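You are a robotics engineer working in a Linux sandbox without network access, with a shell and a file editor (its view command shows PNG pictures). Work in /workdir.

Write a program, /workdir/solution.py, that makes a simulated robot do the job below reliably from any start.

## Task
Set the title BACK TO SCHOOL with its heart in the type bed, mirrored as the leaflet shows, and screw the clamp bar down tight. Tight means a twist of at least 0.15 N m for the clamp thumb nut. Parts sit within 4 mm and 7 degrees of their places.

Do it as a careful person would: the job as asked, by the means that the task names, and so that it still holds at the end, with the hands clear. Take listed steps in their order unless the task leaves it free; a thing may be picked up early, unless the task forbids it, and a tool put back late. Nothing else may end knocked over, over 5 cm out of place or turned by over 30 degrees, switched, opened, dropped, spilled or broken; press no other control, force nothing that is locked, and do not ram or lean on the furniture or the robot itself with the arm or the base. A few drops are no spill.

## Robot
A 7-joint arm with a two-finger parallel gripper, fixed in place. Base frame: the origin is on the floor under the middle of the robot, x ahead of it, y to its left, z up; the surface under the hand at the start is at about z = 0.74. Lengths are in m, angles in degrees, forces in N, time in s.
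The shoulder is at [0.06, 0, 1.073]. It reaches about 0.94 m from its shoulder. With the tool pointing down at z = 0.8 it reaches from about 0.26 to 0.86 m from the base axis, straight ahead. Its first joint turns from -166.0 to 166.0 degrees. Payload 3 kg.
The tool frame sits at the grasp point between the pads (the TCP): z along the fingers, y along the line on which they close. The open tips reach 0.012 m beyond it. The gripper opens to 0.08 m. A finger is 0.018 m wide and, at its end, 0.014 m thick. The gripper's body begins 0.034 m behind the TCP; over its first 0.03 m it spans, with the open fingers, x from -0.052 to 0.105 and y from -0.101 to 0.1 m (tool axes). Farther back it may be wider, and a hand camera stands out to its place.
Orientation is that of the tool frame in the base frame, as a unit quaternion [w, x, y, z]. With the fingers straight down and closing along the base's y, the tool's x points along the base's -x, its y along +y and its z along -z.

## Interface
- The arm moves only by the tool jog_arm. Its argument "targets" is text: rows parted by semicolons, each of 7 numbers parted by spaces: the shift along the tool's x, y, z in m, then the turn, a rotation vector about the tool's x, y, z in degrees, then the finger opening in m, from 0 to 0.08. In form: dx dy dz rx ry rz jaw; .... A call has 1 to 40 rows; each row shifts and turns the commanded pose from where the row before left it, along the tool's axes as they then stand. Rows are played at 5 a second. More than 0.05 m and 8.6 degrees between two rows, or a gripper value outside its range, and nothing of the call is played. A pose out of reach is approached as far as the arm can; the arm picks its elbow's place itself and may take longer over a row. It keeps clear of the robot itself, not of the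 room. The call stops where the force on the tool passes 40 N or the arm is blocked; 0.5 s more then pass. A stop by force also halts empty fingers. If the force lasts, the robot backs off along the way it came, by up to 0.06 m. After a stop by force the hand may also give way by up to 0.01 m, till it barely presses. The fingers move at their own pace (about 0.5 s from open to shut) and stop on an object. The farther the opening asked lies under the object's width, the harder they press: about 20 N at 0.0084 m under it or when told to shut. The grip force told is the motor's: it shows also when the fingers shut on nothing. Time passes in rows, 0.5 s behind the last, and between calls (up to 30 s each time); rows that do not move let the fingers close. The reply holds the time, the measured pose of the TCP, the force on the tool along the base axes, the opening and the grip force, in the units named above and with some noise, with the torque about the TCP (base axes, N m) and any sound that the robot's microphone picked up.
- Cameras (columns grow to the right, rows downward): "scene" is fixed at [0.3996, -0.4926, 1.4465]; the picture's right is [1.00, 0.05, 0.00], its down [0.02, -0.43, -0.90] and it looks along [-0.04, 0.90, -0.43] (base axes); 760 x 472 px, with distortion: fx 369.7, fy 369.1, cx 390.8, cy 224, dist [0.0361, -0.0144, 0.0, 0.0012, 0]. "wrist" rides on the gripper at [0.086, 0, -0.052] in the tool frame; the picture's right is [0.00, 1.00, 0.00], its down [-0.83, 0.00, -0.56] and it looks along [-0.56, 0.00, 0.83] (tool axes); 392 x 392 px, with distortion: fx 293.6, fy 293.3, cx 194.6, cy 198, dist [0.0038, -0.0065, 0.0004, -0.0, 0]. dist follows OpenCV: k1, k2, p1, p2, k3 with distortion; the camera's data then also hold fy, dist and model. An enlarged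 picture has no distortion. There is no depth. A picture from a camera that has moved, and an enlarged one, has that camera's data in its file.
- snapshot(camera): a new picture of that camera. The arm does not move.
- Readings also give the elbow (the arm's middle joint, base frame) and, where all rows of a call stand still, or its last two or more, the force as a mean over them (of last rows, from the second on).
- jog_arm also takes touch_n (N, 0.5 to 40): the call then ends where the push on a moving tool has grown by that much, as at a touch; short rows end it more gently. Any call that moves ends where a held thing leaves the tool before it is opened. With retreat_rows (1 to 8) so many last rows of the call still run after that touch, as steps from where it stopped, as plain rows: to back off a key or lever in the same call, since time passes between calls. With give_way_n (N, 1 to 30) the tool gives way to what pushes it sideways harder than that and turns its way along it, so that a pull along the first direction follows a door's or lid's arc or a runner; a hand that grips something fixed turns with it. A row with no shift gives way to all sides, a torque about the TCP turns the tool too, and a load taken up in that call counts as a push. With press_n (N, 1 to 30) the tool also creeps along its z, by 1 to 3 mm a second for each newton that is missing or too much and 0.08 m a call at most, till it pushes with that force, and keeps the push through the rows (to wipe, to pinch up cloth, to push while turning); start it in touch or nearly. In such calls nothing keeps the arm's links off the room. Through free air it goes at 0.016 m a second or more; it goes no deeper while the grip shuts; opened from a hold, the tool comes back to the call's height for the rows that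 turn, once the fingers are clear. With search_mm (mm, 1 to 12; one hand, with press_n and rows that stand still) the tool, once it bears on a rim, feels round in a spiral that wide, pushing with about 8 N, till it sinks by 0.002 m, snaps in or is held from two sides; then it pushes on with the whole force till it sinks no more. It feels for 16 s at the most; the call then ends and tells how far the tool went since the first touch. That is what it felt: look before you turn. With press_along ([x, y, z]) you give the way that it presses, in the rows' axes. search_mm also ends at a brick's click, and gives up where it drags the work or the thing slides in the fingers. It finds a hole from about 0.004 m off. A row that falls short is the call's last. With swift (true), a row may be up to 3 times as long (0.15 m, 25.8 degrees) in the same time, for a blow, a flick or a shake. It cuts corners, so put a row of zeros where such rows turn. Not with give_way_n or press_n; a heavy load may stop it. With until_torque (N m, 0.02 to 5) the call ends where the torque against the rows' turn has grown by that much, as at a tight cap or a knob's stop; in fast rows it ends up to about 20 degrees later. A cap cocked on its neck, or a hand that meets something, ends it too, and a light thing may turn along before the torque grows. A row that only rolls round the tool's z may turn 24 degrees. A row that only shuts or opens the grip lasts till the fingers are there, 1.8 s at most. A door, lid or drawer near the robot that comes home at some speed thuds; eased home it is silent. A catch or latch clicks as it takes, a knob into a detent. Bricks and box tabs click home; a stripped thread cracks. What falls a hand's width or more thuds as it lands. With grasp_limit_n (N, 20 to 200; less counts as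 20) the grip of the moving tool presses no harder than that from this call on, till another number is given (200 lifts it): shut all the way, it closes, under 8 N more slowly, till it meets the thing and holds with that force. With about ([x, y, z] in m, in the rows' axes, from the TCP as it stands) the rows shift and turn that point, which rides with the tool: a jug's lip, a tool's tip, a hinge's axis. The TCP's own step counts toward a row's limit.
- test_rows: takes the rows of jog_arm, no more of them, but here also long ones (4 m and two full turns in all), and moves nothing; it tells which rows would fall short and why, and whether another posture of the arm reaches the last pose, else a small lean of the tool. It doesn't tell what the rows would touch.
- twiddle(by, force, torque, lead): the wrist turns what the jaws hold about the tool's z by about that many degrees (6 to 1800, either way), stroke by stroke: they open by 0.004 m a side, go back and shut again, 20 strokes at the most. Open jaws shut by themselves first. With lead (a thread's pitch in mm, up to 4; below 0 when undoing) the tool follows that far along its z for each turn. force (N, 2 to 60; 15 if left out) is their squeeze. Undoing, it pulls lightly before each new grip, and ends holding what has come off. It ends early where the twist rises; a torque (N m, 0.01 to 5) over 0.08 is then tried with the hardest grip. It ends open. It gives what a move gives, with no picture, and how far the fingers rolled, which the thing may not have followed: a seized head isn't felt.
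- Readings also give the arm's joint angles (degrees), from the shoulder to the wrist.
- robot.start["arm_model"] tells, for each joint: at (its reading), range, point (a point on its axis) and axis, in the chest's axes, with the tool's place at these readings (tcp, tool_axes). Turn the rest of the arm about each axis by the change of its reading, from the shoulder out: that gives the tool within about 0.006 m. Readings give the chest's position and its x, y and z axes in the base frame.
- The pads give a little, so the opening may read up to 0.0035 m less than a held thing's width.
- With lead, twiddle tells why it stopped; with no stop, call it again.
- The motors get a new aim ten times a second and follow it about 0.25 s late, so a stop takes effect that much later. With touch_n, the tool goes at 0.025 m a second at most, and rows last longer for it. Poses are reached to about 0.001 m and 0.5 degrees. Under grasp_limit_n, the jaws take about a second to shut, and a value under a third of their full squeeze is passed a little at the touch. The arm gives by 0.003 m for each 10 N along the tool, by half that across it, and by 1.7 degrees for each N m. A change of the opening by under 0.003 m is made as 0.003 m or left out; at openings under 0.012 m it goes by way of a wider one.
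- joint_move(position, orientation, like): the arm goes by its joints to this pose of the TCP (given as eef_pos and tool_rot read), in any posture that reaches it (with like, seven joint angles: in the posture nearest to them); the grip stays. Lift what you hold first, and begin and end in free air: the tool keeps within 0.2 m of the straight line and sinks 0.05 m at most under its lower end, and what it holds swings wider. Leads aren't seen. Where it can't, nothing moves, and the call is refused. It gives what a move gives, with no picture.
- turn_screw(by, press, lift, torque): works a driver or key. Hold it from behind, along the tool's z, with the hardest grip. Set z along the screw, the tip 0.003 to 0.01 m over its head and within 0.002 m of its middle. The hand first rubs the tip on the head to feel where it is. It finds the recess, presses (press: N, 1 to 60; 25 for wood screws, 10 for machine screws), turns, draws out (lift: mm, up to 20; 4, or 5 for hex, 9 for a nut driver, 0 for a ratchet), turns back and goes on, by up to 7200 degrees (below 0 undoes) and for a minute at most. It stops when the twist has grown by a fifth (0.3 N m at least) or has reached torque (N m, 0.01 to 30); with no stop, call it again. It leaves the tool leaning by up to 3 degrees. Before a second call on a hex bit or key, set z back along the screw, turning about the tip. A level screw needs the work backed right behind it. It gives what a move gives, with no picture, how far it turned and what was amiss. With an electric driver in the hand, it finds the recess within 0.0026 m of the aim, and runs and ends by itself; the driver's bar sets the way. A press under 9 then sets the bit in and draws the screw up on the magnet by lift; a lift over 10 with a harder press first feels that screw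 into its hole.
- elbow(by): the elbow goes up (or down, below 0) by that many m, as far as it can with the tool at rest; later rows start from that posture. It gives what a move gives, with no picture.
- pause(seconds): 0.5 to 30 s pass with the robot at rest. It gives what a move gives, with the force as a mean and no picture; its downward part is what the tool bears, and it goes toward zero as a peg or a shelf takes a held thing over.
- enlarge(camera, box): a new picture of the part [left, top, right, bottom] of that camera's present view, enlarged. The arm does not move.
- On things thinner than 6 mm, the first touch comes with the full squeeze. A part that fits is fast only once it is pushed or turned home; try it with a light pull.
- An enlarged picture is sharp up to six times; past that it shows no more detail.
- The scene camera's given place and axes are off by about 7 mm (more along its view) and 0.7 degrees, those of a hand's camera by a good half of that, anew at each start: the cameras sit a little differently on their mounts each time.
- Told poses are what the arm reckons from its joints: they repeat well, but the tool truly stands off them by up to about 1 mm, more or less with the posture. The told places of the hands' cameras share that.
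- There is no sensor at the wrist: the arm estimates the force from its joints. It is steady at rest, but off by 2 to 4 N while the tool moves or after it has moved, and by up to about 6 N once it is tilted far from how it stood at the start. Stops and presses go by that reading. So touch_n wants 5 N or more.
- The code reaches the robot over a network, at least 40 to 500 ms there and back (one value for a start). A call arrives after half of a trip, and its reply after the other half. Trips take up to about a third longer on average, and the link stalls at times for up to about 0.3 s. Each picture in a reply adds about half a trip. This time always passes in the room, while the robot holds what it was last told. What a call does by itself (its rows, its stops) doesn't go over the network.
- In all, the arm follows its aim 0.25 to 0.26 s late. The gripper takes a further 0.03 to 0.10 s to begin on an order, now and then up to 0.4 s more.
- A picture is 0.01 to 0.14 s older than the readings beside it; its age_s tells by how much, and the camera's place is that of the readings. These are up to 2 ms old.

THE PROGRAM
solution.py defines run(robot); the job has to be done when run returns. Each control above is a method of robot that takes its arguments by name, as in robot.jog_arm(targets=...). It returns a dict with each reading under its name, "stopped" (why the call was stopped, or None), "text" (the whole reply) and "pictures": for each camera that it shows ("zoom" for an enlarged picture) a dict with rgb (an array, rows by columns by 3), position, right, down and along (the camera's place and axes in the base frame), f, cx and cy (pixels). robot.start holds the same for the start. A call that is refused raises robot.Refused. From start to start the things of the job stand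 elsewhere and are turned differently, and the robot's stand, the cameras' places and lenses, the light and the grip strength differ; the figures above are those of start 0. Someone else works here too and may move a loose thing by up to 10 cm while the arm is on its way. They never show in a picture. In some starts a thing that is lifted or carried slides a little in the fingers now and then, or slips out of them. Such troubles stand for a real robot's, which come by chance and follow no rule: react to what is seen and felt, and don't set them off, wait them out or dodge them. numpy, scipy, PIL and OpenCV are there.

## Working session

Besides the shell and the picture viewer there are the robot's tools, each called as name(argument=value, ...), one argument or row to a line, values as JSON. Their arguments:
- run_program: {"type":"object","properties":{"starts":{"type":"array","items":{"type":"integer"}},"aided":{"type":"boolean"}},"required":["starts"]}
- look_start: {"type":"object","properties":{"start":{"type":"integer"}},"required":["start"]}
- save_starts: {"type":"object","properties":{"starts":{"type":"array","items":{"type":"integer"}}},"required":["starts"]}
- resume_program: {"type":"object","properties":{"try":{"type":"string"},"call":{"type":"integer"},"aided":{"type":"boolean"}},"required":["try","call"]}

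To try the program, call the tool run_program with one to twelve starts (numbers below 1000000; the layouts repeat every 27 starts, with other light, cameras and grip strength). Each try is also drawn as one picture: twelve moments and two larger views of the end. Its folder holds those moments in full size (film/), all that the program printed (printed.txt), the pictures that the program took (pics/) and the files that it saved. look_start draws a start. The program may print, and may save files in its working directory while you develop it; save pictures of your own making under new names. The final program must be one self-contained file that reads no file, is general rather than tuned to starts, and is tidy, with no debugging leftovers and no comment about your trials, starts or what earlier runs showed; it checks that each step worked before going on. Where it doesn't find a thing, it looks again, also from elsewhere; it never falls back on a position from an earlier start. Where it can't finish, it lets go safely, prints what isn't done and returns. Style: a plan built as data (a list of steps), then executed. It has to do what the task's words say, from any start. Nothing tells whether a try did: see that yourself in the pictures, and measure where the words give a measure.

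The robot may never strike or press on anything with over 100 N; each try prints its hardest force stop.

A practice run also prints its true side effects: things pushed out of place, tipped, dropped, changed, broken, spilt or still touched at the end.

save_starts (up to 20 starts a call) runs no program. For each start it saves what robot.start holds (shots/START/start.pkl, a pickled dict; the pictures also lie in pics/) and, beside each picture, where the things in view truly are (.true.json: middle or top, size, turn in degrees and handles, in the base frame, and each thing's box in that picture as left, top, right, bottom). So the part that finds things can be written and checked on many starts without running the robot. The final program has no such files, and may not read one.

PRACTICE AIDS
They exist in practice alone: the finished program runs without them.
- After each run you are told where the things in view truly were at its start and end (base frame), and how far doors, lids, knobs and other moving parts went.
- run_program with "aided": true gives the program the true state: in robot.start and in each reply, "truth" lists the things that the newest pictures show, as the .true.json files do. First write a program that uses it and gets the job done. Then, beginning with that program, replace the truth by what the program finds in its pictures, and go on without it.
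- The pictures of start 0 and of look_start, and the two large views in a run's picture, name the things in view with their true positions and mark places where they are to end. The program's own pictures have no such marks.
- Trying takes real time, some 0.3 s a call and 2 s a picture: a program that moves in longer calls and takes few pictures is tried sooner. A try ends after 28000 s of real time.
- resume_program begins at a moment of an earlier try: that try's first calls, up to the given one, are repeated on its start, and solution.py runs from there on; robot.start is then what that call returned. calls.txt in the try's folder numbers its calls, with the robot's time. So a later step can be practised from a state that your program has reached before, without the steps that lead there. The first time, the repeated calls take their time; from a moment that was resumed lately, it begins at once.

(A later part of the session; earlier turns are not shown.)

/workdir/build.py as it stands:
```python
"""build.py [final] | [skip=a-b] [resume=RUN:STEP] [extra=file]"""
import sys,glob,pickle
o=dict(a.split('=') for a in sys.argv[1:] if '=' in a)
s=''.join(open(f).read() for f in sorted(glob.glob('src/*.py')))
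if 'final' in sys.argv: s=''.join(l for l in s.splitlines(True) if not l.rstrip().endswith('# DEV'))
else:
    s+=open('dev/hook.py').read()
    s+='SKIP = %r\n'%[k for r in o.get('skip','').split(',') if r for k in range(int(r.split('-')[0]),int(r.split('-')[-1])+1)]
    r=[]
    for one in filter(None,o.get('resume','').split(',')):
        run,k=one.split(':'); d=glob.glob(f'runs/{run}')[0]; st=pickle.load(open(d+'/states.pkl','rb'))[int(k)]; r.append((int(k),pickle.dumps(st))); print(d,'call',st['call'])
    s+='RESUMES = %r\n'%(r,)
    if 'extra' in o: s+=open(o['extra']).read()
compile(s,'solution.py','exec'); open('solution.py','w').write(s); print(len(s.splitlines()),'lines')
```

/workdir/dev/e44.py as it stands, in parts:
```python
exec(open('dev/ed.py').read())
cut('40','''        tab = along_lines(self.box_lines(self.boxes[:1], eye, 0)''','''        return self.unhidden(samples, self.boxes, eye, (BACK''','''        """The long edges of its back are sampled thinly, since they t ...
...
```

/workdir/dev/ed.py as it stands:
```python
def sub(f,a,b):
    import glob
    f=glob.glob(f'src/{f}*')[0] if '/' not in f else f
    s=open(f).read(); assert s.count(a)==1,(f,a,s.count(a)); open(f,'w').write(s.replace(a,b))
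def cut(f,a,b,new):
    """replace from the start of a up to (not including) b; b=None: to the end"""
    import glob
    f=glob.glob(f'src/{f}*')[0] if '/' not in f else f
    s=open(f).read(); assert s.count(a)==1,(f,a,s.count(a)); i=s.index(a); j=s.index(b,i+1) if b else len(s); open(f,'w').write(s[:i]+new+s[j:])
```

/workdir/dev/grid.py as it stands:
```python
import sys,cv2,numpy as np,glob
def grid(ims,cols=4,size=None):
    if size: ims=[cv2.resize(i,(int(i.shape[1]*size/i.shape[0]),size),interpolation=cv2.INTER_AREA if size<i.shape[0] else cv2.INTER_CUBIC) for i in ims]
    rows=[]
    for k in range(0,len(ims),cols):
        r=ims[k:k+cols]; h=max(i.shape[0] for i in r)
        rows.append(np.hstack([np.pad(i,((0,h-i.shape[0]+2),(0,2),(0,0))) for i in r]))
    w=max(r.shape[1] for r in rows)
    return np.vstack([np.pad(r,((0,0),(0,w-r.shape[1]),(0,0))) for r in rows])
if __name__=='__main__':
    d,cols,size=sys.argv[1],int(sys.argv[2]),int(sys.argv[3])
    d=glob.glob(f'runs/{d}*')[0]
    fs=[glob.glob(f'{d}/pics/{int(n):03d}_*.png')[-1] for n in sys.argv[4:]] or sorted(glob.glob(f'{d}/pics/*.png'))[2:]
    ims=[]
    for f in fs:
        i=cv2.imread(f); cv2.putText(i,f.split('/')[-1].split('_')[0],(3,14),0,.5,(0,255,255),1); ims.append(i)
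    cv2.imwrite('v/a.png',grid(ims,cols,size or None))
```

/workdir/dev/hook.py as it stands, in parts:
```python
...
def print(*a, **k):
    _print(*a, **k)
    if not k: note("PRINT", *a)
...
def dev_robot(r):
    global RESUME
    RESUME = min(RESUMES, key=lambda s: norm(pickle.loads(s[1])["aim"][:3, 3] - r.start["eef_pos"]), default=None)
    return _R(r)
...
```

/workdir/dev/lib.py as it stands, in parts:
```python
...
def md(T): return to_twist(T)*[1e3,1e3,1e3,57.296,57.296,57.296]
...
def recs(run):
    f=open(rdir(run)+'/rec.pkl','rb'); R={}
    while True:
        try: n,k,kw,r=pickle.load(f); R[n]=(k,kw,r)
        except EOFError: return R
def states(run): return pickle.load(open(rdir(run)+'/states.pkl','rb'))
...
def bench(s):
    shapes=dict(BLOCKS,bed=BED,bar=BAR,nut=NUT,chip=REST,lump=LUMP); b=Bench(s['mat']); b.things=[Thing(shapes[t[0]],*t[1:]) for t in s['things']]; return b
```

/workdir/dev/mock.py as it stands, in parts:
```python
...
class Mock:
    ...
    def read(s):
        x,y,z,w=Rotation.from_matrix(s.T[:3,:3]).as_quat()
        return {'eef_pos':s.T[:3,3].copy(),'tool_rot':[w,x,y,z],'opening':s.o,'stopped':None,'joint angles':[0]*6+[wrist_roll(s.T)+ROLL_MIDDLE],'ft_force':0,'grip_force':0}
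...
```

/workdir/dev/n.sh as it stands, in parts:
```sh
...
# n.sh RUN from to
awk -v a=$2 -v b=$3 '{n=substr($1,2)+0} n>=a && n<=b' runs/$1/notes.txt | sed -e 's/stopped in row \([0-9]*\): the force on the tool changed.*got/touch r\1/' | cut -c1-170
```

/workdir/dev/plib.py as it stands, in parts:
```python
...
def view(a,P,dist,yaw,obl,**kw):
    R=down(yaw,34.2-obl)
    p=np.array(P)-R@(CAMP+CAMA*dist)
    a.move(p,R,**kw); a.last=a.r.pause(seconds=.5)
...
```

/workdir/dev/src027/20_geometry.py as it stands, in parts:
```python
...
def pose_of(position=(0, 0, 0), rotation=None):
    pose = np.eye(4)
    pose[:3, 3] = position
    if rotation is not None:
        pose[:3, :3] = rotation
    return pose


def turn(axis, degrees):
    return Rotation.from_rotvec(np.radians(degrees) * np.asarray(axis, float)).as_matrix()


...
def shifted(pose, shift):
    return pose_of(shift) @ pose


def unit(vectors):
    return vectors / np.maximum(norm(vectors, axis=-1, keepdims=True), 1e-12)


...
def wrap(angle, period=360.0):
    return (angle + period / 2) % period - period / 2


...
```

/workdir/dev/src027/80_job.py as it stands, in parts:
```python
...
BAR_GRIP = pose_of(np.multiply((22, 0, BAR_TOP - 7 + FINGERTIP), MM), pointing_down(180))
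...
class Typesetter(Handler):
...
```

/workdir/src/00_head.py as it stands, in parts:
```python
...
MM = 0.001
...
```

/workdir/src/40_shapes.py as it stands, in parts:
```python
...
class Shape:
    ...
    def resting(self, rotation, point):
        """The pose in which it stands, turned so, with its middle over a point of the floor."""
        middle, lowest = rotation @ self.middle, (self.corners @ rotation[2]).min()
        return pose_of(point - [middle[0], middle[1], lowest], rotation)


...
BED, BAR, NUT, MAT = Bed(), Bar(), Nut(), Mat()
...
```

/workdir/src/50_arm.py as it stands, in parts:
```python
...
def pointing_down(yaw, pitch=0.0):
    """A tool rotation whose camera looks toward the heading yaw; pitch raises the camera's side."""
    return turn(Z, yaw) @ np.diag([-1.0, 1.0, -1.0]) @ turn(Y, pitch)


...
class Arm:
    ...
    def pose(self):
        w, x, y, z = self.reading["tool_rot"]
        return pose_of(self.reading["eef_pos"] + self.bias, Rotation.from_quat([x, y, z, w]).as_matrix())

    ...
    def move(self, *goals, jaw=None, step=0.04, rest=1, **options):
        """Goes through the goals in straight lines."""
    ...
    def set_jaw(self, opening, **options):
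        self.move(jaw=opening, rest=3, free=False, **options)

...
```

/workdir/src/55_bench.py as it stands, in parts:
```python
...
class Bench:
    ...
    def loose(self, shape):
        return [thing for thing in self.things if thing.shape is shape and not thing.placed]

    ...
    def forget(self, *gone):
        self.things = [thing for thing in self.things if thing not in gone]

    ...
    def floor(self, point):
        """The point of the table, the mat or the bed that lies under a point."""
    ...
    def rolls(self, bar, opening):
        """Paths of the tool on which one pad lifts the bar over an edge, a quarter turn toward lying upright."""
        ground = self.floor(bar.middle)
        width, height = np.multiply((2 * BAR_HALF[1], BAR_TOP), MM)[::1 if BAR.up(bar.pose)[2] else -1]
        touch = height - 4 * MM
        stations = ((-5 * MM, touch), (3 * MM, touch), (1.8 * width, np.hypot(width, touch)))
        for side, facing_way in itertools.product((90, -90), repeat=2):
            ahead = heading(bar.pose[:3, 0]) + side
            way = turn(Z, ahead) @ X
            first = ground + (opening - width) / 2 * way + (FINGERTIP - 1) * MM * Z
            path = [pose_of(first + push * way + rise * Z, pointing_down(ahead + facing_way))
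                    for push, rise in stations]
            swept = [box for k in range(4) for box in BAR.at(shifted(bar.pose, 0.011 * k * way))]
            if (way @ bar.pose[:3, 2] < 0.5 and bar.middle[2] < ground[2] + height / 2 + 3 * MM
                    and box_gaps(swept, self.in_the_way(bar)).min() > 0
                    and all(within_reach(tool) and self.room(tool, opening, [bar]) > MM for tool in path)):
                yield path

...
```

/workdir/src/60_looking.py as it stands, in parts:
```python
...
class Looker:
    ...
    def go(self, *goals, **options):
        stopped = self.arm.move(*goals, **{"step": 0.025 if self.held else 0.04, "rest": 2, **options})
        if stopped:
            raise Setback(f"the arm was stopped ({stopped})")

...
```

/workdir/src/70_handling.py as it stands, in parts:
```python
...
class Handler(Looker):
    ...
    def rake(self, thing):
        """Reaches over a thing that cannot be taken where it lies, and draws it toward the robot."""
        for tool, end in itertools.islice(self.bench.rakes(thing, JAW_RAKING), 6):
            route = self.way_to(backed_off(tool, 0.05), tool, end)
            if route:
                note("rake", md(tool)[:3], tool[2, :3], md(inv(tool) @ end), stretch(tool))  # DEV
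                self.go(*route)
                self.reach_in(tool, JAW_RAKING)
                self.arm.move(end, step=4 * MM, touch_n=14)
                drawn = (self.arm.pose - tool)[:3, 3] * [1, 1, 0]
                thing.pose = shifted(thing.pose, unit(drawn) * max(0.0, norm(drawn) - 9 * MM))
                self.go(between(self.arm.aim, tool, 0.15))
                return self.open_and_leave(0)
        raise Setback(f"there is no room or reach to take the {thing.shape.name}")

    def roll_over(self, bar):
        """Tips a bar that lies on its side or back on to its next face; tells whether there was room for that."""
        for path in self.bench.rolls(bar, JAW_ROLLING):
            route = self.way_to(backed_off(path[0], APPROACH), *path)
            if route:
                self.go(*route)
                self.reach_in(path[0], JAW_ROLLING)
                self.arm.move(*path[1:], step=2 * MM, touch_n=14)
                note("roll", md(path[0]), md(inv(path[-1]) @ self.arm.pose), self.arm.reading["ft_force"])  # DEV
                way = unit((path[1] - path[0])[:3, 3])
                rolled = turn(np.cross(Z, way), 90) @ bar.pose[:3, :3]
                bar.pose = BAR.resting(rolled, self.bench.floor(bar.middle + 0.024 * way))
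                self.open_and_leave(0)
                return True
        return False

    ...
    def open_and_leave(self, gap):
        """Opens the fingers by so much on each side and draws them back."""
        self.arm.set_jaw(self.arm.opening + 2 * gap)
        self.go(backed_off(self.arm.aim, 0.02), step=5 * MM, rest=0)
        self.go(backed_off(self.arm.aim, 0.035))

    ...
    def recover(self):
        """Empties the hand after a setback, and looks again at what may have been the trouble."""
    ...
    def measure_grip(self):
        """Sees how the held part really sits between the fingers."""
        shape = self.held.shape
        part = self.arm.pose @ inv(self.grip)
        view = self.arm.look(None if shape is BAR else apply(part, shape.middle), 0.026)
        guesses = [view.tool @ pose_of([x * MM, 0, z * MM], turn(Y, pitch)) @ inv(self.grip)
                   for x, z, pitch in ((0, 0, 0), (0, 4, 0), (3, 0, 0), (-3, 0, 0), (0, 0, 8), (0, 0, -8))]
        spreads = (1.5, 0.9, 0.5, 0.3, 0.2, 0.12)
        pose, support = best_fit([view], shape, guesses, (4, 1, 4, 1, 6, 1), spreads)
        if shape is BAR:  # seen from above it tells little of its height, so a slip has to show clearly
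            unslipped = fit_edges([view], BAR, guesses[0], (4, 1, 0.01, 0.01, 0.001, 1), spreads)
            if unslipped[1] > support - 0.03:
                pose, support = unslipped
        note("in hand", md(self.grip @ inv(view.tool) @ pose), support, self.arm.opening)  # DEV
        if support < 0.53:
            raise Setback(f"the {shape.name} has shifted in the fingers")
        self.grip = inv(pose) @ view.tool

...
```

```bash
cd /workdir && cat > dev/e45.py <<'EOF'
exec(open('dev/ed.py').read())
cut('70','''        guesses = [view.tool @ pose_of([x * MM''','''        spreads = (''','''        slips = [(x, 0, 0) for x in (0, 3, -3, 7, -7)] + [(0, 4, 0), (0, 0, 8), (0, 0, -8)]
        guesses = [view.tool @ pose_of([x * MM, 0, z * MM], turn(Y, pitch)) @ inv(self.grip) for x, z, pitch in slips]
''')
EOF
python3 dev/e45.py
cat > dev/x_roll.py <<'EOF'
_u=_unpack
def _unpack(job,s):
    _u(job,s); job.arm.aim=job.arm.pose
    job.held=[t for t in job.bench.things if t.shape is BAR][0]; job.grip=BAR_GRIP
    job.recover()
EOF
python3 build.py resume=027_start195:18 skip=20-24 extra=dev/x_roll.py; timeout 500 python3 dev/mock.py 0 1 2 5 7 15 17 20 23
```

```text
runs/027_start195 call 402
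2155 lines
0 316 8s B B A C C K heart T T O S C H H O O L RAKE bar bar nut nut []
1 307 10s B B A C K heart T T T O S C C H O O L L bar nut nut []
2 264 3s B A C K heart T T O S C H O O L bar nut nut []
5 296 12s B B A C K heart T T T O S C H O O O L bar nut nut []
7 293 6s B A C K heart T O S S C E O O L L bar nut nut nut nut ['the H is nowhere to be seen']
15 294 9s B B A C K heart T O S S C H H O O O L bar nut nut []
17 286 7s B A A A C K heart T O S S C H O O L bar nut nut []
20 297 7s B A C K heart T T O S C C H O O L L bar nut nut nut []
23 276 6s B A C K heart heart T O S S C H O O L bar nut nut []
```

resume_program(
  try="027_start195",
  call=413,
  aided=true,
)

```text
start 195: the program ran to its end; ended at 2047 s after 523 calls; force stops 0; side effects: none; picture: runs/028_start195/film.png
truly, at the start (base frame, m): steel type bed middle [0.513, -0.086, 0.759], turned 20.0 degrees; letter b type block middle [0.621, 0.086, 0.758], turned -64.0 degrees; letter a type block middle [0.397, -0.381, 0.752], turned 105.0 degrees; letter c type block middle [0.765, -0.032, 0.758], turned 117.0 degrees; letter k type block middle [0.505, 0.25, 0.758], turned -25.0 degrees; heart type block middle [0.505, -0.362, 0.758], turned 97.0 degrees; letter t type block middle [0.628, -0.424, 0.758], turned -177.0 degrees; letter o type block middle [0.573, 0.081, 0.758], turned -127.0 degrees; letter s type block middle [0.707, 0.046, 0.758], turned -74.0 degrees; letter c type block middle [0.524, 0.066, 0.758], turned 121.0 degrees; letter h type block middle [0.606, -0.266, 0.758], turned -69.0 degrees; letter o type block middle [0.552, 0.216, 0.758], turned 149.0 degrees; letter o type block middle [0.676, -0.348, 0.758], turned -11.0 degrees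; letter l type block middle [0.742, -0.11, 0.758], turned 138.0 degrees; black clamp bar middle [0.67, -0.05, 0.759], turned -90.0 degrees; clamp thumb nut middle [0.706, 0.158, 0.751], turned 8.0 degrees
truly, at the end (base frame, m): steel type bed middle [0.513, -0.086, 0.759], turned 20.0 degrees; letter b type block middle [0.561, -0.045, 0.768], turned 20.0 degrees; letter a type block middle [0.544, -0.051, 0.768], turned 20.0 degrees; letter c type block middle [0.548, -0.095, 0.768], turned 20.0 degrees; letter k type block middle [0.509, -0.064, 0.767], turned 20.0 degrees; heart type block middle [0.489, -0.071, 0.766], turned 20.0 degrees; letter t type block middle [0.47, -0.078, 0.766], turned 20.0 degrees; letter o type block middle [0.451, -0.086, 0.766], turned -158.0 degrees; letter s type block middle [0.564, -0.089, 0.768], turned 20.0 degrees; letter c type block middle [0.526, -0.058, 0.767], turned 20.0 degrees; letter h type block middle [0.531, -0.101, 0.767], turned 20.0 degrees; letter o type block middle [0.513, -0.108, 0.767], turned -160.0 degrees; letter o type block middle [0.495, -0.114, 0.766], turned 20.0 degrees; letter l type block middle [0.477, -0.121, 0.766], turned 20.0 degrees; black clamp bar middle [0.512, -0.085, 0.768], turned -160.0 degrees; clamp thumb nut middle [0.612, 0.028, 0.751], turned 146.0 degrees
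lay the clamp bar on: the bar could not be brought into the hand
lay the clamp bar on: the bar could not be brought into the hand
lay the clamp bar on: the bar could not be brought into the hand
lay the clamp bar on: the bar could not be brought into the hand
The title is set and clamped.
```

```bash
cd /workdir && sed -e 's/the force on the tool changed.*got/touch/; s/np.float64//g' runs/028_start195/notes.txt | grep -v " grasp " | sed 's/  */ /g' | cut -c1-150 | awk 'NR<=14 || NR>44' | head -60; python3 - <<'EOF'
exec(open('dev/lib.py').read())
R=recs('028_start195'); last=None
for k,r in R.items():
    for t in r[2].get('truth',[]) or []:
        if 'bar' in t['name'] and (t['centre'],t['tilt'])!=last: last=(t['centre'],t['tilt']); print(k,last,t['yaw'])
EOF
```

```text
#408 steel [(0.72), (0.6), (0.79), (0.56), (0.6), (0.53), (0.65), (0.48), (0.59), (0.46), (0.62), (0.49)] bar@[697.5 -49.6 752.3] yaw 89.5 tilt 178.9 
#408 ===== 18 lay the clamp bar on robot 601s real 414s
#414 examine bar@[698.3 -48.9 752.3] yaw 89.2 tilt 179.9 m 0.78 [ 0.84 0.76 1.87 0.01 -1.22 0.31]
#419 roll [ 702.25 -49.18 766. 126.33 -128.22 -0. ] [-0.3 0.34 -0.57 -0.08 -0.08 0.12] [-1.1, -0.8, 1.7]
#428 examine bar@[713.9 -48.9 751.9] yaw 89.0 tilt 179.9 m 0.78 [ 0.51 -4.39 14.86 -90. 0.13 0.25]
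#433 roll [ 717.93 -49.45 766. 126.19 -128.36 -0. ] [ 0.32 0.12 -0.77 -0.08 0.08 -0.17] [-0.8, -0.9, 0.2]
#442 examine bar@[729.6 -49.4 752.4] yaw 89.2 tilt 179.8 m 0.79 [ 0.28 -4.86 14.85 -90. -0.2 0.06]
#447 roll [725.6 -49.6 766. 128.18 126.38 0. ] [ 0.54 0.94 -0.67 -0.16 0. 0.08] [-1.5, 0.7, -0.5]
#456 examine bar@[713. -49.3 752.2] yaw 89.1 tilt 179.9 m 0.83 [ 0.17 4.74 13.88 90. 0.02 -0.16]
#461 roll [ 716.95 -49.61 766. 126.32 -128.24 -0. ] [-0.41 0.84 -0.3 0. 0.16 -0.05] [0.4, -0.9, 0.2]
#470 examine bar@[730.7 -49.5 751.9] yaw 89.2 tilt 180.0 m 0.77 [ 0.29 -4.37 12.74 -90. 0.04 -0.02]
#475 roll [726.74 -49.96 766. 128.15 126.4 0. ] [-0.09 0.39 0.46 -0.08 0.24 -0.14] [-1.3, -2.5, -0.4]
#484 examine bar@[712.4 -49.3 752.1] yaw 89.4 tilt 179.8 m 0.80 [ 0.38 4.58 12.13 90. 0.26 0.02]
#489 roll [ 716.36 -48.92 766. 126.61 -127.94 -0. ] [-0.23 -0.14 -0.21 0. 0.16 0.05] [-1.0, 0.3, 0.9]
#694 examine bar@[730.8 -49.8 751.8] yaw 90.1 tilt 180.0 m 0.77 [ 0.53 -4.32 15. -90. 0.17 0.22]
#699 roll [726.8 -50.32 766. 127.21 127.35 0. ] [ 0.91 0.52 -0.68 -0.16 -0. -0.1 ] [-1.5, 0.3, 0.8]
#708 examine bar@[714.6 -50.3 752. ] yaw 90.4 tilt 179.7 m 0.80 [ 0.05 4.55 14.28 90. 0.55 -0.08]
#713 roll [ 718.54 -49.61 766. 127.76 -126.8 0. ] [-0.04 1.17 -0.78 -0.24 -0.08 -0.06] [0.5, 0.1, -0.6]
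#722 examine bar@[728.1 -50. 751.5] yaw 90.5 tilt 179.9 m 0.77 [ -0.55 -4. 16.93 -90. -0.21 -0.31]
#727 roll [724.19 -50.81 766. 126.76 127.79 0. ] [-0.02 0.19 -0.43 0. -0.16 -0.18] [0.5, -2.4, 0.9]
#736 examine bar@[713.6 -49.9 751.3] yaw 90.7 tilt 179.9 m 0.81 [ 1.02 3.84 15.91 90. 0.2 -0.07]
#741 roll [ 717.49 -50.7 766. 128.05 -126.5 0. ] [ 0.12 0.55 -0.47 -0.08 -0.41 0.21] [-1.4, -1.0, 1.2]
#744 PRINT lay the clamp bar on: the bar could not be brought into the hand
#750 examine bar@[729.6 -49.5 752. ] yaw 90.6 tilt 179.9 m 0.79 [ 1.1 -4.52 14.35 -90. -0.1 0.13]
#755 roll [725.67 -49.99 766. 126.61 127.95 0. ] [ 0.17 0.23 -0.93 0.16 0.16 -0.21] [-0.3, -1.2, 2.3]
#764 examine bar@[715.5 -50. 751.5] yaw 90.7 tilt 179.9 m 0.81 [ 0.09 4.02 16.32 90. 0.24 -0.11]
#769 roll [ 719.4 -50.74 766. 128.03 -126.53 0. ] [ 0.29 0.56 -0.34 -0.08 0.08 -0.3 ] [-0.6, 0.4, 0.9]
#778 examine bar@[732.3 -49.6 751.3] yaw 91.0 tilt 180.0 m 0.77 [ 0.98 -3.84 13.56 -90. -0.35 -0.37]
#783 roll [728.39 -50.49 766. 126.11 128.44 0. ] [ 0.67 0.31 -1.03 -0.08 -0.08 0.08] [-0.4, 0.8, 0.6]
#792 examine bar@[718.5 -50.3 751.6] yaw 91.1 tilt 179.9 m 0.80 [ 0.4 4.06 16.61 90. 0.09 0.08]
#797 roll [ 722.41 -50.95 766. 128.45 -126.09 0. ] [-0.16 0.52 -0.26 0. -0.16 -0.23] [-1.4, 1.1, 1.2]
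#806 examine bar@[736.6 -49.2 751.5] yaw 91.3 tilt 179.9 m 0.75 [ 1.53 -3.99 12.29 -90. -0.32 -0.21]
#811 roll [732.64 -50.02 766. 125.84 128.71 0. ] [ 0.07 0.43 -0.77 0.16 0.16 -0.17] [-0.1, -0.2, 1.9]
#820 examine bar@[723.6 -49.7 751.3] yaw 91.4 tilt 180.0 m 0.78 [ 0.57 3.79 17.45 90. 0.2 -0.14]
#825 roll [719.48 -50.65 766. 125.67 128.87 0. ] [-0.36 1.08 0.3 0. -0.16 -0.26] [-0.2, -0.6, 1.5]
#834 examine bar@[705.5 -50.2 751.5] yaw 91.7 tilt 179.9 m 0.79 [ 0.86 4.04 12.53 90. 0.09 -0.28]
#839 roll [ 709.44 -50.82 766. 129.17 -125.36 0. ] [-0.08 0.74 -0.39 0. -0.16 -0.07] [0.2, 0.3, 0.8]
#848 examine bar@[736. -49.6 752.7] yaw 92.1 tilt 90.0 m 0.72 [ 0.44 1.27 -6.61 0. -0.3 -0.61]
#852 shut 0.0125 0.013 37.9 [-0.23 -0.17 -0.09 -0.08 0.08 0.02]
#853 PRINT lay the clamp bar on: the bar could not be brought into the hand
#855 set down [728.41 -48.51 761.08] [ 0.01 0. -1. ]
#857 stopped: stopped in row 13: touch
#857 down [-0.63 -0.89 -1.28 0.32 -0.36 -0.16] stopped in row 13: touch [-0.6, -0.7, 1.7]
#863 steel [(0.73)] bed@[512.8 -86.3 758.7] yaw 20.5 tilt 1.3 m 0.73
#866 study [-0.34 0.04 -0.03 -0.05 0.08 -0.09] [ 0. 0. -2.35 -0.34 -1.23 -0. ] 0.8271
#872 examine bar@[729. -46.3 751.5] yaw 92.5 tilt 90.0 m 0.73 [ 1.76 3.78 0.28 0.32 -0.23 -0.85]
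#877 roll [ 734.55 -49.61 769. 130.03 -124.47 0. ] [ 0.5 -0.65 -0.17 -0.08 0.08 -0.25] [0.4, 0.4, 2.1]
#886 examine bar@[751.5 -45.7 751.2] yaw 92.9 tilt 0.3 m 0.76 [ 3.19 1.41 -1.27 0. -0.26 1.59]
#890 shut 0.0154 0.016 37.7 [ 0.07 0.4 -0.34 -0.16 -0. 0.13]
#894 bed [ 0.03 0.8 0.49 -0.04 0.08 -0.06] 0.7898
#895 in hand [-1.28 -0.14 -0. 0. 0. 0.06] 0.7769 0.0154
#897 settle 0 [ 0.14 0.34 0.78 -0.03 -0.18 -0.27] 2.75
#898 settle 1 [ 0. 0.4 0.28 -0.03 -0.18 -0.27] 2.909
#899 settle 2 [-0.03 0.17 0.09 -0.02 -0.18 0.31] 1.8
#900 settle 3 [ 0.07 0.21 0.08 -0.02 -0.18 0.31] 1.9
#901 settle 4 [ 0.07 0.21 0.18 -0.05 -0.07 -0.27] 2.391
#902 settle 5 [-0.04 0.17 -0.31 -0.05 -0.07 -0.27] 2.282
#903 settle 6 [-0.21 -0.21 -0.01 0.07 -0.05 0.31] 2.682
#904 settle 7 [-0.17 0.01 0.39 0.07 -0.05 0.31] 2.04
#905 settle 8 [-0.18 0.01 -0.11 0.05 0.06 -0.27] 1.743
1 ([0.699, -0.049, 0.752], 180) -91.0
419 ([0.715, -0.049, 0.752], 180) -91.0
433 ([0.73, -0.05, 0.752], 180) -91.0
447 ([0.714, -0.049, 0.752], 180) -91.0
461 ([0.732, -0.049, 0.752], 180) -91.0
475 ([0.713, -0.049, 0.752], 180) -91.0
489 ([0.729, -0.049, 0.752], 180) -91.0
503 ([0.713, -0.049, 0.752], 180) -91.0
517 ([0.73, -0.05, 0.752], 180) -91.0
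531 ([0.714, -0.049, 0.752], 180) -91.0
545 ([0.732, -0.05, 0.752], 180) -91.0
559 ([0.715, -0.05, 0.752], 180) -91.0
573 ([0.731, -0.05, 0.752], 180) -91.0
587 ([0.706, -0.05, 0.756], 134) -90.0
589 ([0.713, -0.05, 0.752], 180) -90.0
601 ([0.731, -0.05, 0.752], 180) -90.0
615 ([0.714, -0.05, 0.752], 180) -90.0
629 ([0.73, -0.05, 0.752], 180) -90.0
643 ([0.714, -0.05, 0.752], 180) -90.0
657 ([0.731, -0.05, 0.752], 180) -90.0
671 ([0.716, -0.05, 0.752], 180) -90.0
685 ([0.732, -0.05, 0.752], 180) -90.0
699 ([0.716, -0.05, 0.752], 180) -90.0
713 ([0.729, -0.05, 0.752], 180) -89.0
727 ([0.714, -0.05, 0.752], 180) -89.0
741 ([0.731, -0.049, 0.752], 180) -89.0
755 ([0.716, -0.05, 0.752], 180) -89.0
769 ([0.733, -0.05, 0.752], 180) -89.0
783 ([0.719, -0.05, 0.752], 180) -89.0
797 ([0.738, -0.049, 0.752], 180) -89.0
811 ([0.724, -0.05, 0.752], 180) -88.0
825 ([0.706, -0.05, 0.752], 180) -88.0
839 ([0.737, -0.049, 0.754], 90) -88.0
853 ([0.736, -0.049, 0.789], 90) -88.0
854 ([0.736, -0.049, 0.824], 90) -88.0
856 ([0.729, -0.046, 0.767], 90) -88.0
857 ([0.73, -0.046, 0.754], 90) -88.0
877 ([0.752, -0.045, 0.752], 0) -87.0
890 ([0.752, -0.045, 0.753], 1) -87.0
891 ([0.752, -0.045, 0.788], 1) -87.0
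893 ([0.514, -0.11, 0.796], 2) -160.0
896 ([0.512, -0.085, 0.796], 2) -160.0
897 ([0.512, -0.085, 0.787], 2) -160.0
898 ([0.512, -0.085, 0.788], 2) -160.0
901 ([0.512, -0.085, 0.787], 2) -160.0
902 ([0.512, -0.085, 0.788], 2) -160.0
904 ([0.512, -0.085, 0.787], 2) -160.0
905 ([0.512, -0.085, 0.788], 2) -159.0
907 ([0.512, -0.086, 0.787], 2) -160.0
908 ([0.512, -0.086, 0.788], 2) -160.0
909 ([0.512, -0.085, 0.787], 2) -159.0
912 ([0.512, -0.086, 0.781], 2) -160.0
913 ([0.512, -0.085, 0.768], 1) -160.0
```

```bash
cd /workdir && cat > dev/x_roll2.py <<'EOF'
def run(robot):
    robot=dev_robot(robot); job=Typesetter(robot); _unpack(job,pickle.loads(RESUME[1])); a=job.arm; a.aim=a.pose
    a.move(shifted(a.aim,.04*Z),jaw=.034); robot.snapshot(camera='wrist')
    a.move(a.aim)
    def bar(): return [t for t in a.reading['truth'] if 'bar' in t['name']][0]
    way=1
    # depth under the top, mm forward per mm up, extra rise, mm per row, lean
    for var in ((4,2.7,0,10,0),(4,2.7,0,20,0),(4,1.5,1,10,0),(4,1.5,1,20,0),(7,1.5,2,20,0),(2,2.7,0,5,0),(2,5,0,10,0),(4,2,1,40,0),(4,2,1,4,15),(4,2,1,4,-15),(7,1,2,4,0)):
        res=[]
        for n in range(5):
            t=bar(); side=60<t['tilt']<120
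            if t['tilt']<30: res.append('U')
            way=-way if side else (1 if t['centre'][0]<.725 else -1)
            w,h=(13,16) if side else (16,13); depth,slope,extra,step,lean=var
            touch=h-depth; top=np.hypot(w,touch)+extra
            ahead=wrap(t['yaw']+90,180)+(0 if way>0 else 180); d=turn(Z,ahead)@X
            rot=turn(np.cross(Z,d),lean)@pointing_down(wrap(t['yaw']+90,180)+90); c=rot[:,1]*np.sign(rot[:,1]@d)
            g=np.array([*t['centre'][:2],.746])-w/2*MM*d+.017*c-.011*rot[:,2]
            path=[pose_of(g+p*MM*d+r*MM*Z,rot) for p,r in ((-5,touch),(3,touch),(3+slope*(top-touch),top),(6+slope*(top-touch),top))]
            a.move(shifted(path[0],.025*Z)); a.move(path[0],step=5*MM,touch_n=8)
            a.move(*path[1:],step=step*MM)
            mid=bar()['tilt']; a.move(shifted(a.aim,.02*Z)); e=bar()
            res.append('%d>%d>%d(%.0f)'%(t['tilt'],mid,e['tilt'],1000*abs(e['centre'][0]-t['centre'][0])))
        print(var,*res)
EOF
python3 build.py resume=027_start195:18 extra=dev/x_roll2.py
```

```text
runs/027_start195 call 402
2174 lines
```

resume_program(
  try="027_start195",
  call=413,
  aided=true,
)

```text
start 195: the program ran to its end; ended at 928 s after 224 calls; force stops 0; side effects: none; picture: runs/029_start195/film.png
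truly, at the start (base frame, m): steel type bed middle [0.513, -0.086, 0.759], turned 20.0 degrees; letter b type block middle [0.621, 0.086, 0.758], turned -64.0 degrees; letter a type block middle [0.397, -0.381, 0.752], turned 105.0 degrees; letter c type block middle [0.765, -0.032, 0.758], turned 117.0 degrees; letter k type block middle [0.505, 0.25, 0.758], turned -25.0 degrees; heart type block middle [0.505, -0.362, 0.758], turned 97.0 degrees; letter t type block middle [0.628, -0.424, 0.758], turned -177.0 degrees; letter o type block middle [0.573, 0.081, 0.758], turned -127.0 degrees; letter s type block middle [0.707, 0.046, 0.758], turned -74.0 degrees; letter c type block middle [0.524, 0.066, 0.758], turned 121.0 degrees; letter h type block middle [0.606, -0.266, 0.758], turned -69.0 degrees; letter o type block middle [0.552, 0.216, 0.758], turned 149.0 degrees; letter o type block middle [0.676, -0.348, 0.758], turned -11.0 degrees; letter l type block middle [0.742, -0.11, 0.758], turned 138.0 degrees; black clamp bar middle [0.67, -0.05, 0.759], turned -90.0 degrees; clamp thumb nut middle [0.706, 0.158, 0.751], turned 8.0 degrees
truly, at the end (base frame, m): steel type bed middle [0.513, -0.086, 0.759], turned 20.0 degrees; letter b type block middle [0.561, -0.045, 0.768], turned 20.0 degrees; letter a type block middle [0.544, -0.051, 0.768], turned 20.0 degrees; letter c type block middle [0.548, -0.095, 0.768], turned 20.0 degrees; letter k type block middle [0.508, -0.064, 0.767], turned 20.0 degrees; heart type block middle [0.489, -0.071, 0.766], turned 20.0 degrees; letter t type block middle [0.47, -0.078, 0.766], turned 20.0 degrees; letter o type block middle [0.451, -0.086, 0.766], turned -158.0 degrees; letter s type block middle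 [0.564, -0.089, 0.768], turned 20.0 degrees; letter c type block middle [0.526, -0.058, 0.767], turned 20.0 degrees; letter h type block middle [0.531, -0.101, 0.767], turned 20.0 degrees; letter o type block middle [0.513, -0.108, 0.767], turned -160.0 degrees; letter o type block middle [0.495, -0.114, 0.766], turned 20.0 degrees; letter l type block middle [0.477, -0.121, 0.766], turned 20.0 degrees; black clamp bar middle [0.729, -0.055, 0.752], turned -97.0 degrees; clamp thumb nut middle [0.706, 0.158, 0.751], turned 8.0 degrees
(4, 2.7, 0, 10, 0) 180>133>180(21) 180>90>90(35) 90>180>180(18) 180>90>90(34) 90>180>180(20)
(4, 2.7, 0, 20, 0) 180>90>90(33) 90>180>180(21) 180>90>90(33) 90>180>180(23) 180>134>180(19)
(4, 1.5, 1, 10, 0) 180>90>90(23) 90>180>180(20) 180>180>180(11) 180>137>180(11) 180>136>180(10)
(4, 1.5, 1, 20, 0) 180>90>90(24) 90>180>180(18) 180>137>180(10) 180>140>180(12) 180>180>180(13)
(7, 1.5, 2, 20, 0) 180>132>180(14) 180>90>90(27) 90>180>180(21) 180>136>180(15) 180>146>180(16)
(2, 2.7, 0, 5, 0) 180>90>90(28) 90>180>180(22) 180>90>90(27) 90>180>180(20) 180>180>180(13)
(2, 5, 0, 10, 0) 180>90>90(44) 90>180>180(16) 180>90>90(37) 90>180>180(20) 180>90>90(44)
(4, 2, 1, 40, 0) 90>180>180(19) 180>90>90(27) 90>180>180(22) 180>90>90(29) 90>180>180(22)
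(4, 2, 1, 4, 15) 180>180>180(12) 180>90>90(27) 90>180>180(15) 180>180>180(15) 180>90>90(25)
(4, 2, 1, 4, -15) 90>124>90(10) 90>0>0(19) U 0>51>0(14) U 0>0>0(15) U 0>0>0(14)
(7, 1, 2, 4, 0) U 0>0>0(11) U 0>0>0(11) U 0>0>0(12) U 0>0>0(10) U 0>0>0(12)
```

```bash
cd /workdir && cat > dev/e46.py <<'EOF'
exec(open('dev/ed.py').read())
sub('55','''        touch = height - 4 * MM
        stations = ((-5 * MM, touch), (3 * MM, touch), (1.8 * width, np.hypot(width, touch)))
''','''        low = height - 3 * MM
        high = np.hypot(width, low)
        stations = ((-5 * MM, low), (3 * MM, low), (4 * (high - low), high), (4 * (high - low) + 6 * MM, high))
''')
sub('55','0.011 * k * way','0.016 * k * way')
sub('70','self.arm.move(*path[1:], step=2 * MM, touch_n=14)','self.go(*path[1:], step=0.012)')
sub('70','''                way = unit((path[1] - path[0])[:3, 3])
                rolled = turn(np.cross(Z, way), 90) @ bar.pose[:3, :3]
                bar.pose = BAR.resting(rolled, self.bench.floor(bar.middle + 0.024 * way))
                self.open_and_leave(0)
''','''                self.open_and_leave(0)
                self.bench.forget(bar)
''')
EOF
python3 dev/e46.py
cat > dev/x_roll3.py <<'EOF'
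_u=_unpack
def _unpack(job,s):
    _u(job,s); a=job.arm; a.aim=a.pose; robot=job.robot; b=job.bench
    b.forget(*b.loose(BAR))
    a.move(shifted(a.aim,.04*Z),jaw=.034); robot.snapshot(camera='wrist'); a.move(a.aim)
    def bar(): return [t for t in a.reading['truth'] if 'bar' in t['name']][0]
    def trials(x0,floor,count):
        way=1; res=[]
        for n in range(count+4):
            t=bar(); side=60<t['tilt']<120
            if n>=count and t['tilt']>150: break
            way=-way if side else (1 if t['centre'][0]<x0 else -1)
            w,h=(13,16) if side else (16,13); low=h-3; high=np.hypot(w,low)
            d=turn(Z,wrap(t['yaw']+90,180)+(0 if way>0 else 180))@X; rot=pointing_down(wrap(t['yaw']+90,180)+90)
            g=np.array([*t['centre'][:2],floor])+(17-w/2)*MM*d+.011*Z
            path=[pose_of(g+p*MM*d+r*MM*Z,rot) for p,r in ((-5,low),(3,low),(4*(high-low),high),(4*(high-low)+6,high))]
            a.move(shifted(path[0],.025*Z),jaw=.034); a.move(path[0],step=5*MM,touch_n=8)
            a.move(*path[1:],step=.012,rest=2)
            mid=bar()['tilt']; a.move(shifted(a.aim,.02*Z)); e=bar()
            res.append('%d>%d>%d(%.0f)'%(t['tilt'],mid,e['tilt'],1000*abs(e['centre'][0]-t['centre'][0])))
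        print(floor,*res)
    trials(.725,.746,14)
    t=bar(); g=pose_of([*t['centre'][:2],.761],pointing_down(wrap(t['yaw']+90,180)+90))
    a.move(shifted(g,.03*Z)); a.move(g,step=5*MM,touch_n=8); a.set_jaw(0); a.move(shifted(g,.1*Z),step=.02)
    e=pose_of([.43,.16,.755],pointing_down(90)); a.move(shifted(e,.1*Z),step=.025); a.move(shifted(e,.02*Z)); a.move(e,step=3*MM,touch_n=8); a.set_jaw(.034); a.move(shifted(e,.03*Z))
    trials(.43,.74,10)
EOF
python3 - <<'EOF'
exec(open('dev/lib.py').read())
b=bench(states('027_start195')[18]); print(md(b.mat)); print([(t.shape.name,(t.middle*1000).round()) for t in b.things if not t.placed])
EOF
python3 build.py resume=027_start195:18 skip=20-24 extra=dev/x_roll3.py
```

```text
[658.42 -48.77 740.    -0.     0.   -90.04]
[('N', array([619., 279., 757.])), ('E', array([554., 278., 759.])), ('nut', array([611.,  28., 751.])), ('nut', array([705., 158., 752.])), ('bed', array([513., -86., 759.])), ('bar', array([669., -50., 759.]))]
runs/027_start195 call 402
2175 lines
```

```bash
cd /workdir && ls && cat dev/x_roll3.py && wc -l src/* solution.py
```

```text
build.py
dev
mont.py
pics
runs
shots
solution.py
src
start0
tab.py
tab2.py
v
_u=_unpack
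def _unpack(job,s):
    _u(job,s); a=job.arm; a.aim=a.pose; robot=job.robot; b=job.bench
    b.forget(*b.loose(BAR))
    a.move(shifted(a.aim,.04*Z),jaw=.034); robot.snapshot(camera='wrist'); a.move(a.aim)
    def bar(): return [t for t in a.reading['truth'] if 'bar' in t['name']][0]
    def trials(x0,floor,count):
        way=1; res=[]
        for n in range(count+4):
            t=bar(); side=60<t['tilt']<120
            if n>=count and t['tilt']>150: break
            way=-way if side else (1 if t['centre'][0]<x0 else -1)
            w,h=(13,16) if side else (16,13); low=h-3; high=np.hypot(w,low)
            d=turn(Z,wrap(t['yaw']+90,180)+(0 if way>0 else 180))@X; rot=pointing_down(wrap(t['yaw']+90,180)+90)
            g=np.array([*t['centre'][:2],floor])+(17-w/2)*MM*d+.011*Z
            path=[pose_of(g+p*MM*d+r*MM*Z,rot) for p,r in ((-5,low),(3,low),(4*(high-low),high),(4*(high-low)+6,high))]
            a.move(shifted(path[0],.025*Z),jaw=.034); a.move(path[0],step=5*MM,touch_n=8)
            a.move(*path[1:],step=.012,rest=2)
            mid=bar()['tilt']; a.move(shifted(a.aim,.02*Z)); e=bar()
            res.append('%d>%d>%d(%.0f)'%(t['tilt'],mid,e['tilt'],1000*abs(e['centre'][0]-t['centre'][0])))
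        print(floor,*res)
    trials(.725,.746,14)
    t=bar(); g=pose_of([*t['centre'][:2],.761],pointing_down(wrap(t['yaw']+90,180)+90))
    a.move(shifted(g,.03*Z)); a.move(g,step=5*MM,touch_n=8); a.set_jaw(0); a.move(shifted(g,.1*Z),step=.02)
    e=pose_of([.43,.16,.755],pointing_down(90)); a.move(shifted(e,.1*Z),step=.025); a.move(shifted(e,.02*Z)); a.move(e,step=3*MM,touch_n=8); a.set_jaw(.034); a.move(shifted(e,.03*Z))
    trials(.43,.74,10)
    40 src/00_head.py
    69 src/10_parts.py
   131 src/20_geometry.py
   175 src/30_vision.py
   229 src/40_shapes.py
   203 src/45_finding.py
   180 src/50_arm.py
   256 src/55_bench.py
   273 src/60_looking.py
   244 src/70_handling.py
   234 src/80_job.py
    63 src/90_plan.py
  2175 solution.py
  4272 total
```

resume_program(
  try="027_start195",
  call=413,
  aided=true,
)

```text
start 195: the program crashed; ended at 704 s after 73 calls; force stops 1, the hardest at 40 N; side effects: none; picture: runs/030_start195/film.png
truly, at the start (base frame, m): steel type bed middle [0.513, -0.086, 0.759], turned 20.0 degrees; letter b type block middle [0.621, 0.086, 0.758], turned -64.0 degrees; letter a type block middle [0.397, -0.381, 0.752], turned 105.0 degrees; letter c type block middle [0.765, -0.032, 0.758], turned 117.0 degrees; letter k type block middle [0.505, 0.25, 0.758], turned -25.0 degrees; heart type block middle [0.505, -0.362, 0.758], turned 97.0 degrees; letter t type block middle [0.628, -0.424, 0.758], turned -177.0 degrees; letter o type block middle [0.573, 0.081, 0.758], turned -127.0 degrees; letter s type block middle [0.707, 0.046, 0.758], turned -74.0 degrees; letter c type block middle [0.524, 0.066, 0.758], turned 121.0 degrees; letter h type block middle [0.606, -0.266, 0.758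], turned -69.0 degrees; letter o type block middle [0.552, 0.216, 0.758], turned 149.0 degrees; letter o type block middle [0.676, -0.348, 0.758], turned -11.0 degrees; letter l type block middle [0.742, -0.11, 0.758], turned 138.0 degrees; black clamp bar middle [0.67, -0.05, 0.759], turned -90.0 degrees; clamp thumb nut middle [0.706, 0.158, 0.751], turned 8.0 degrees
truly, at the end (base frame, m): 
0.746 180>90>90(44) 90>180>180(25) 180>90>90(38) 90>180>180(27) 180>90>90(36) 90>180>180(18) 180>180>180(16) 180>90>90(34) 90>180>180(22) 180>90>90(30) 90>180>180(18) 180>124>124(36) 124>180>180(18) 180>90>90(37) 90>180>180(16)
Traceback (most recent call last):
  File "solution.py", line 2090, in run
    if dev_step(job, number, step): continue  # DEV
       ~~~~~~~~^^^^^^^^^^^^^^^^^^^
  File "solution.py", line 2144, in dev_step
    if number == RESUME[0]: _unpack(job, pickle.loads(RESUME[1]))
                            ~~~~~~~^^^^^^^^^^^^^^^^^^^^^^^^^^^^^^
  File "solution.py", line 2175, in _unpack
    trials(.43,.74,10)
    ~~~~~~^^^^^^^^^^^^
  File "solution.py", line 2159, in trials
    t=bar(); side=60<t['tilt']<120
  File "solution.py", line 2155, in bar
    def bar(): return [t for t in a.reading['truth'] if 'bar' in t['name']][0]
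                      ~~~~~~~~~~~~~~~~~~~~~~~~~~~~~~~~~~~~~~~~~~~~~~~~~~~~~^^^
IndexError: list index out of range
```

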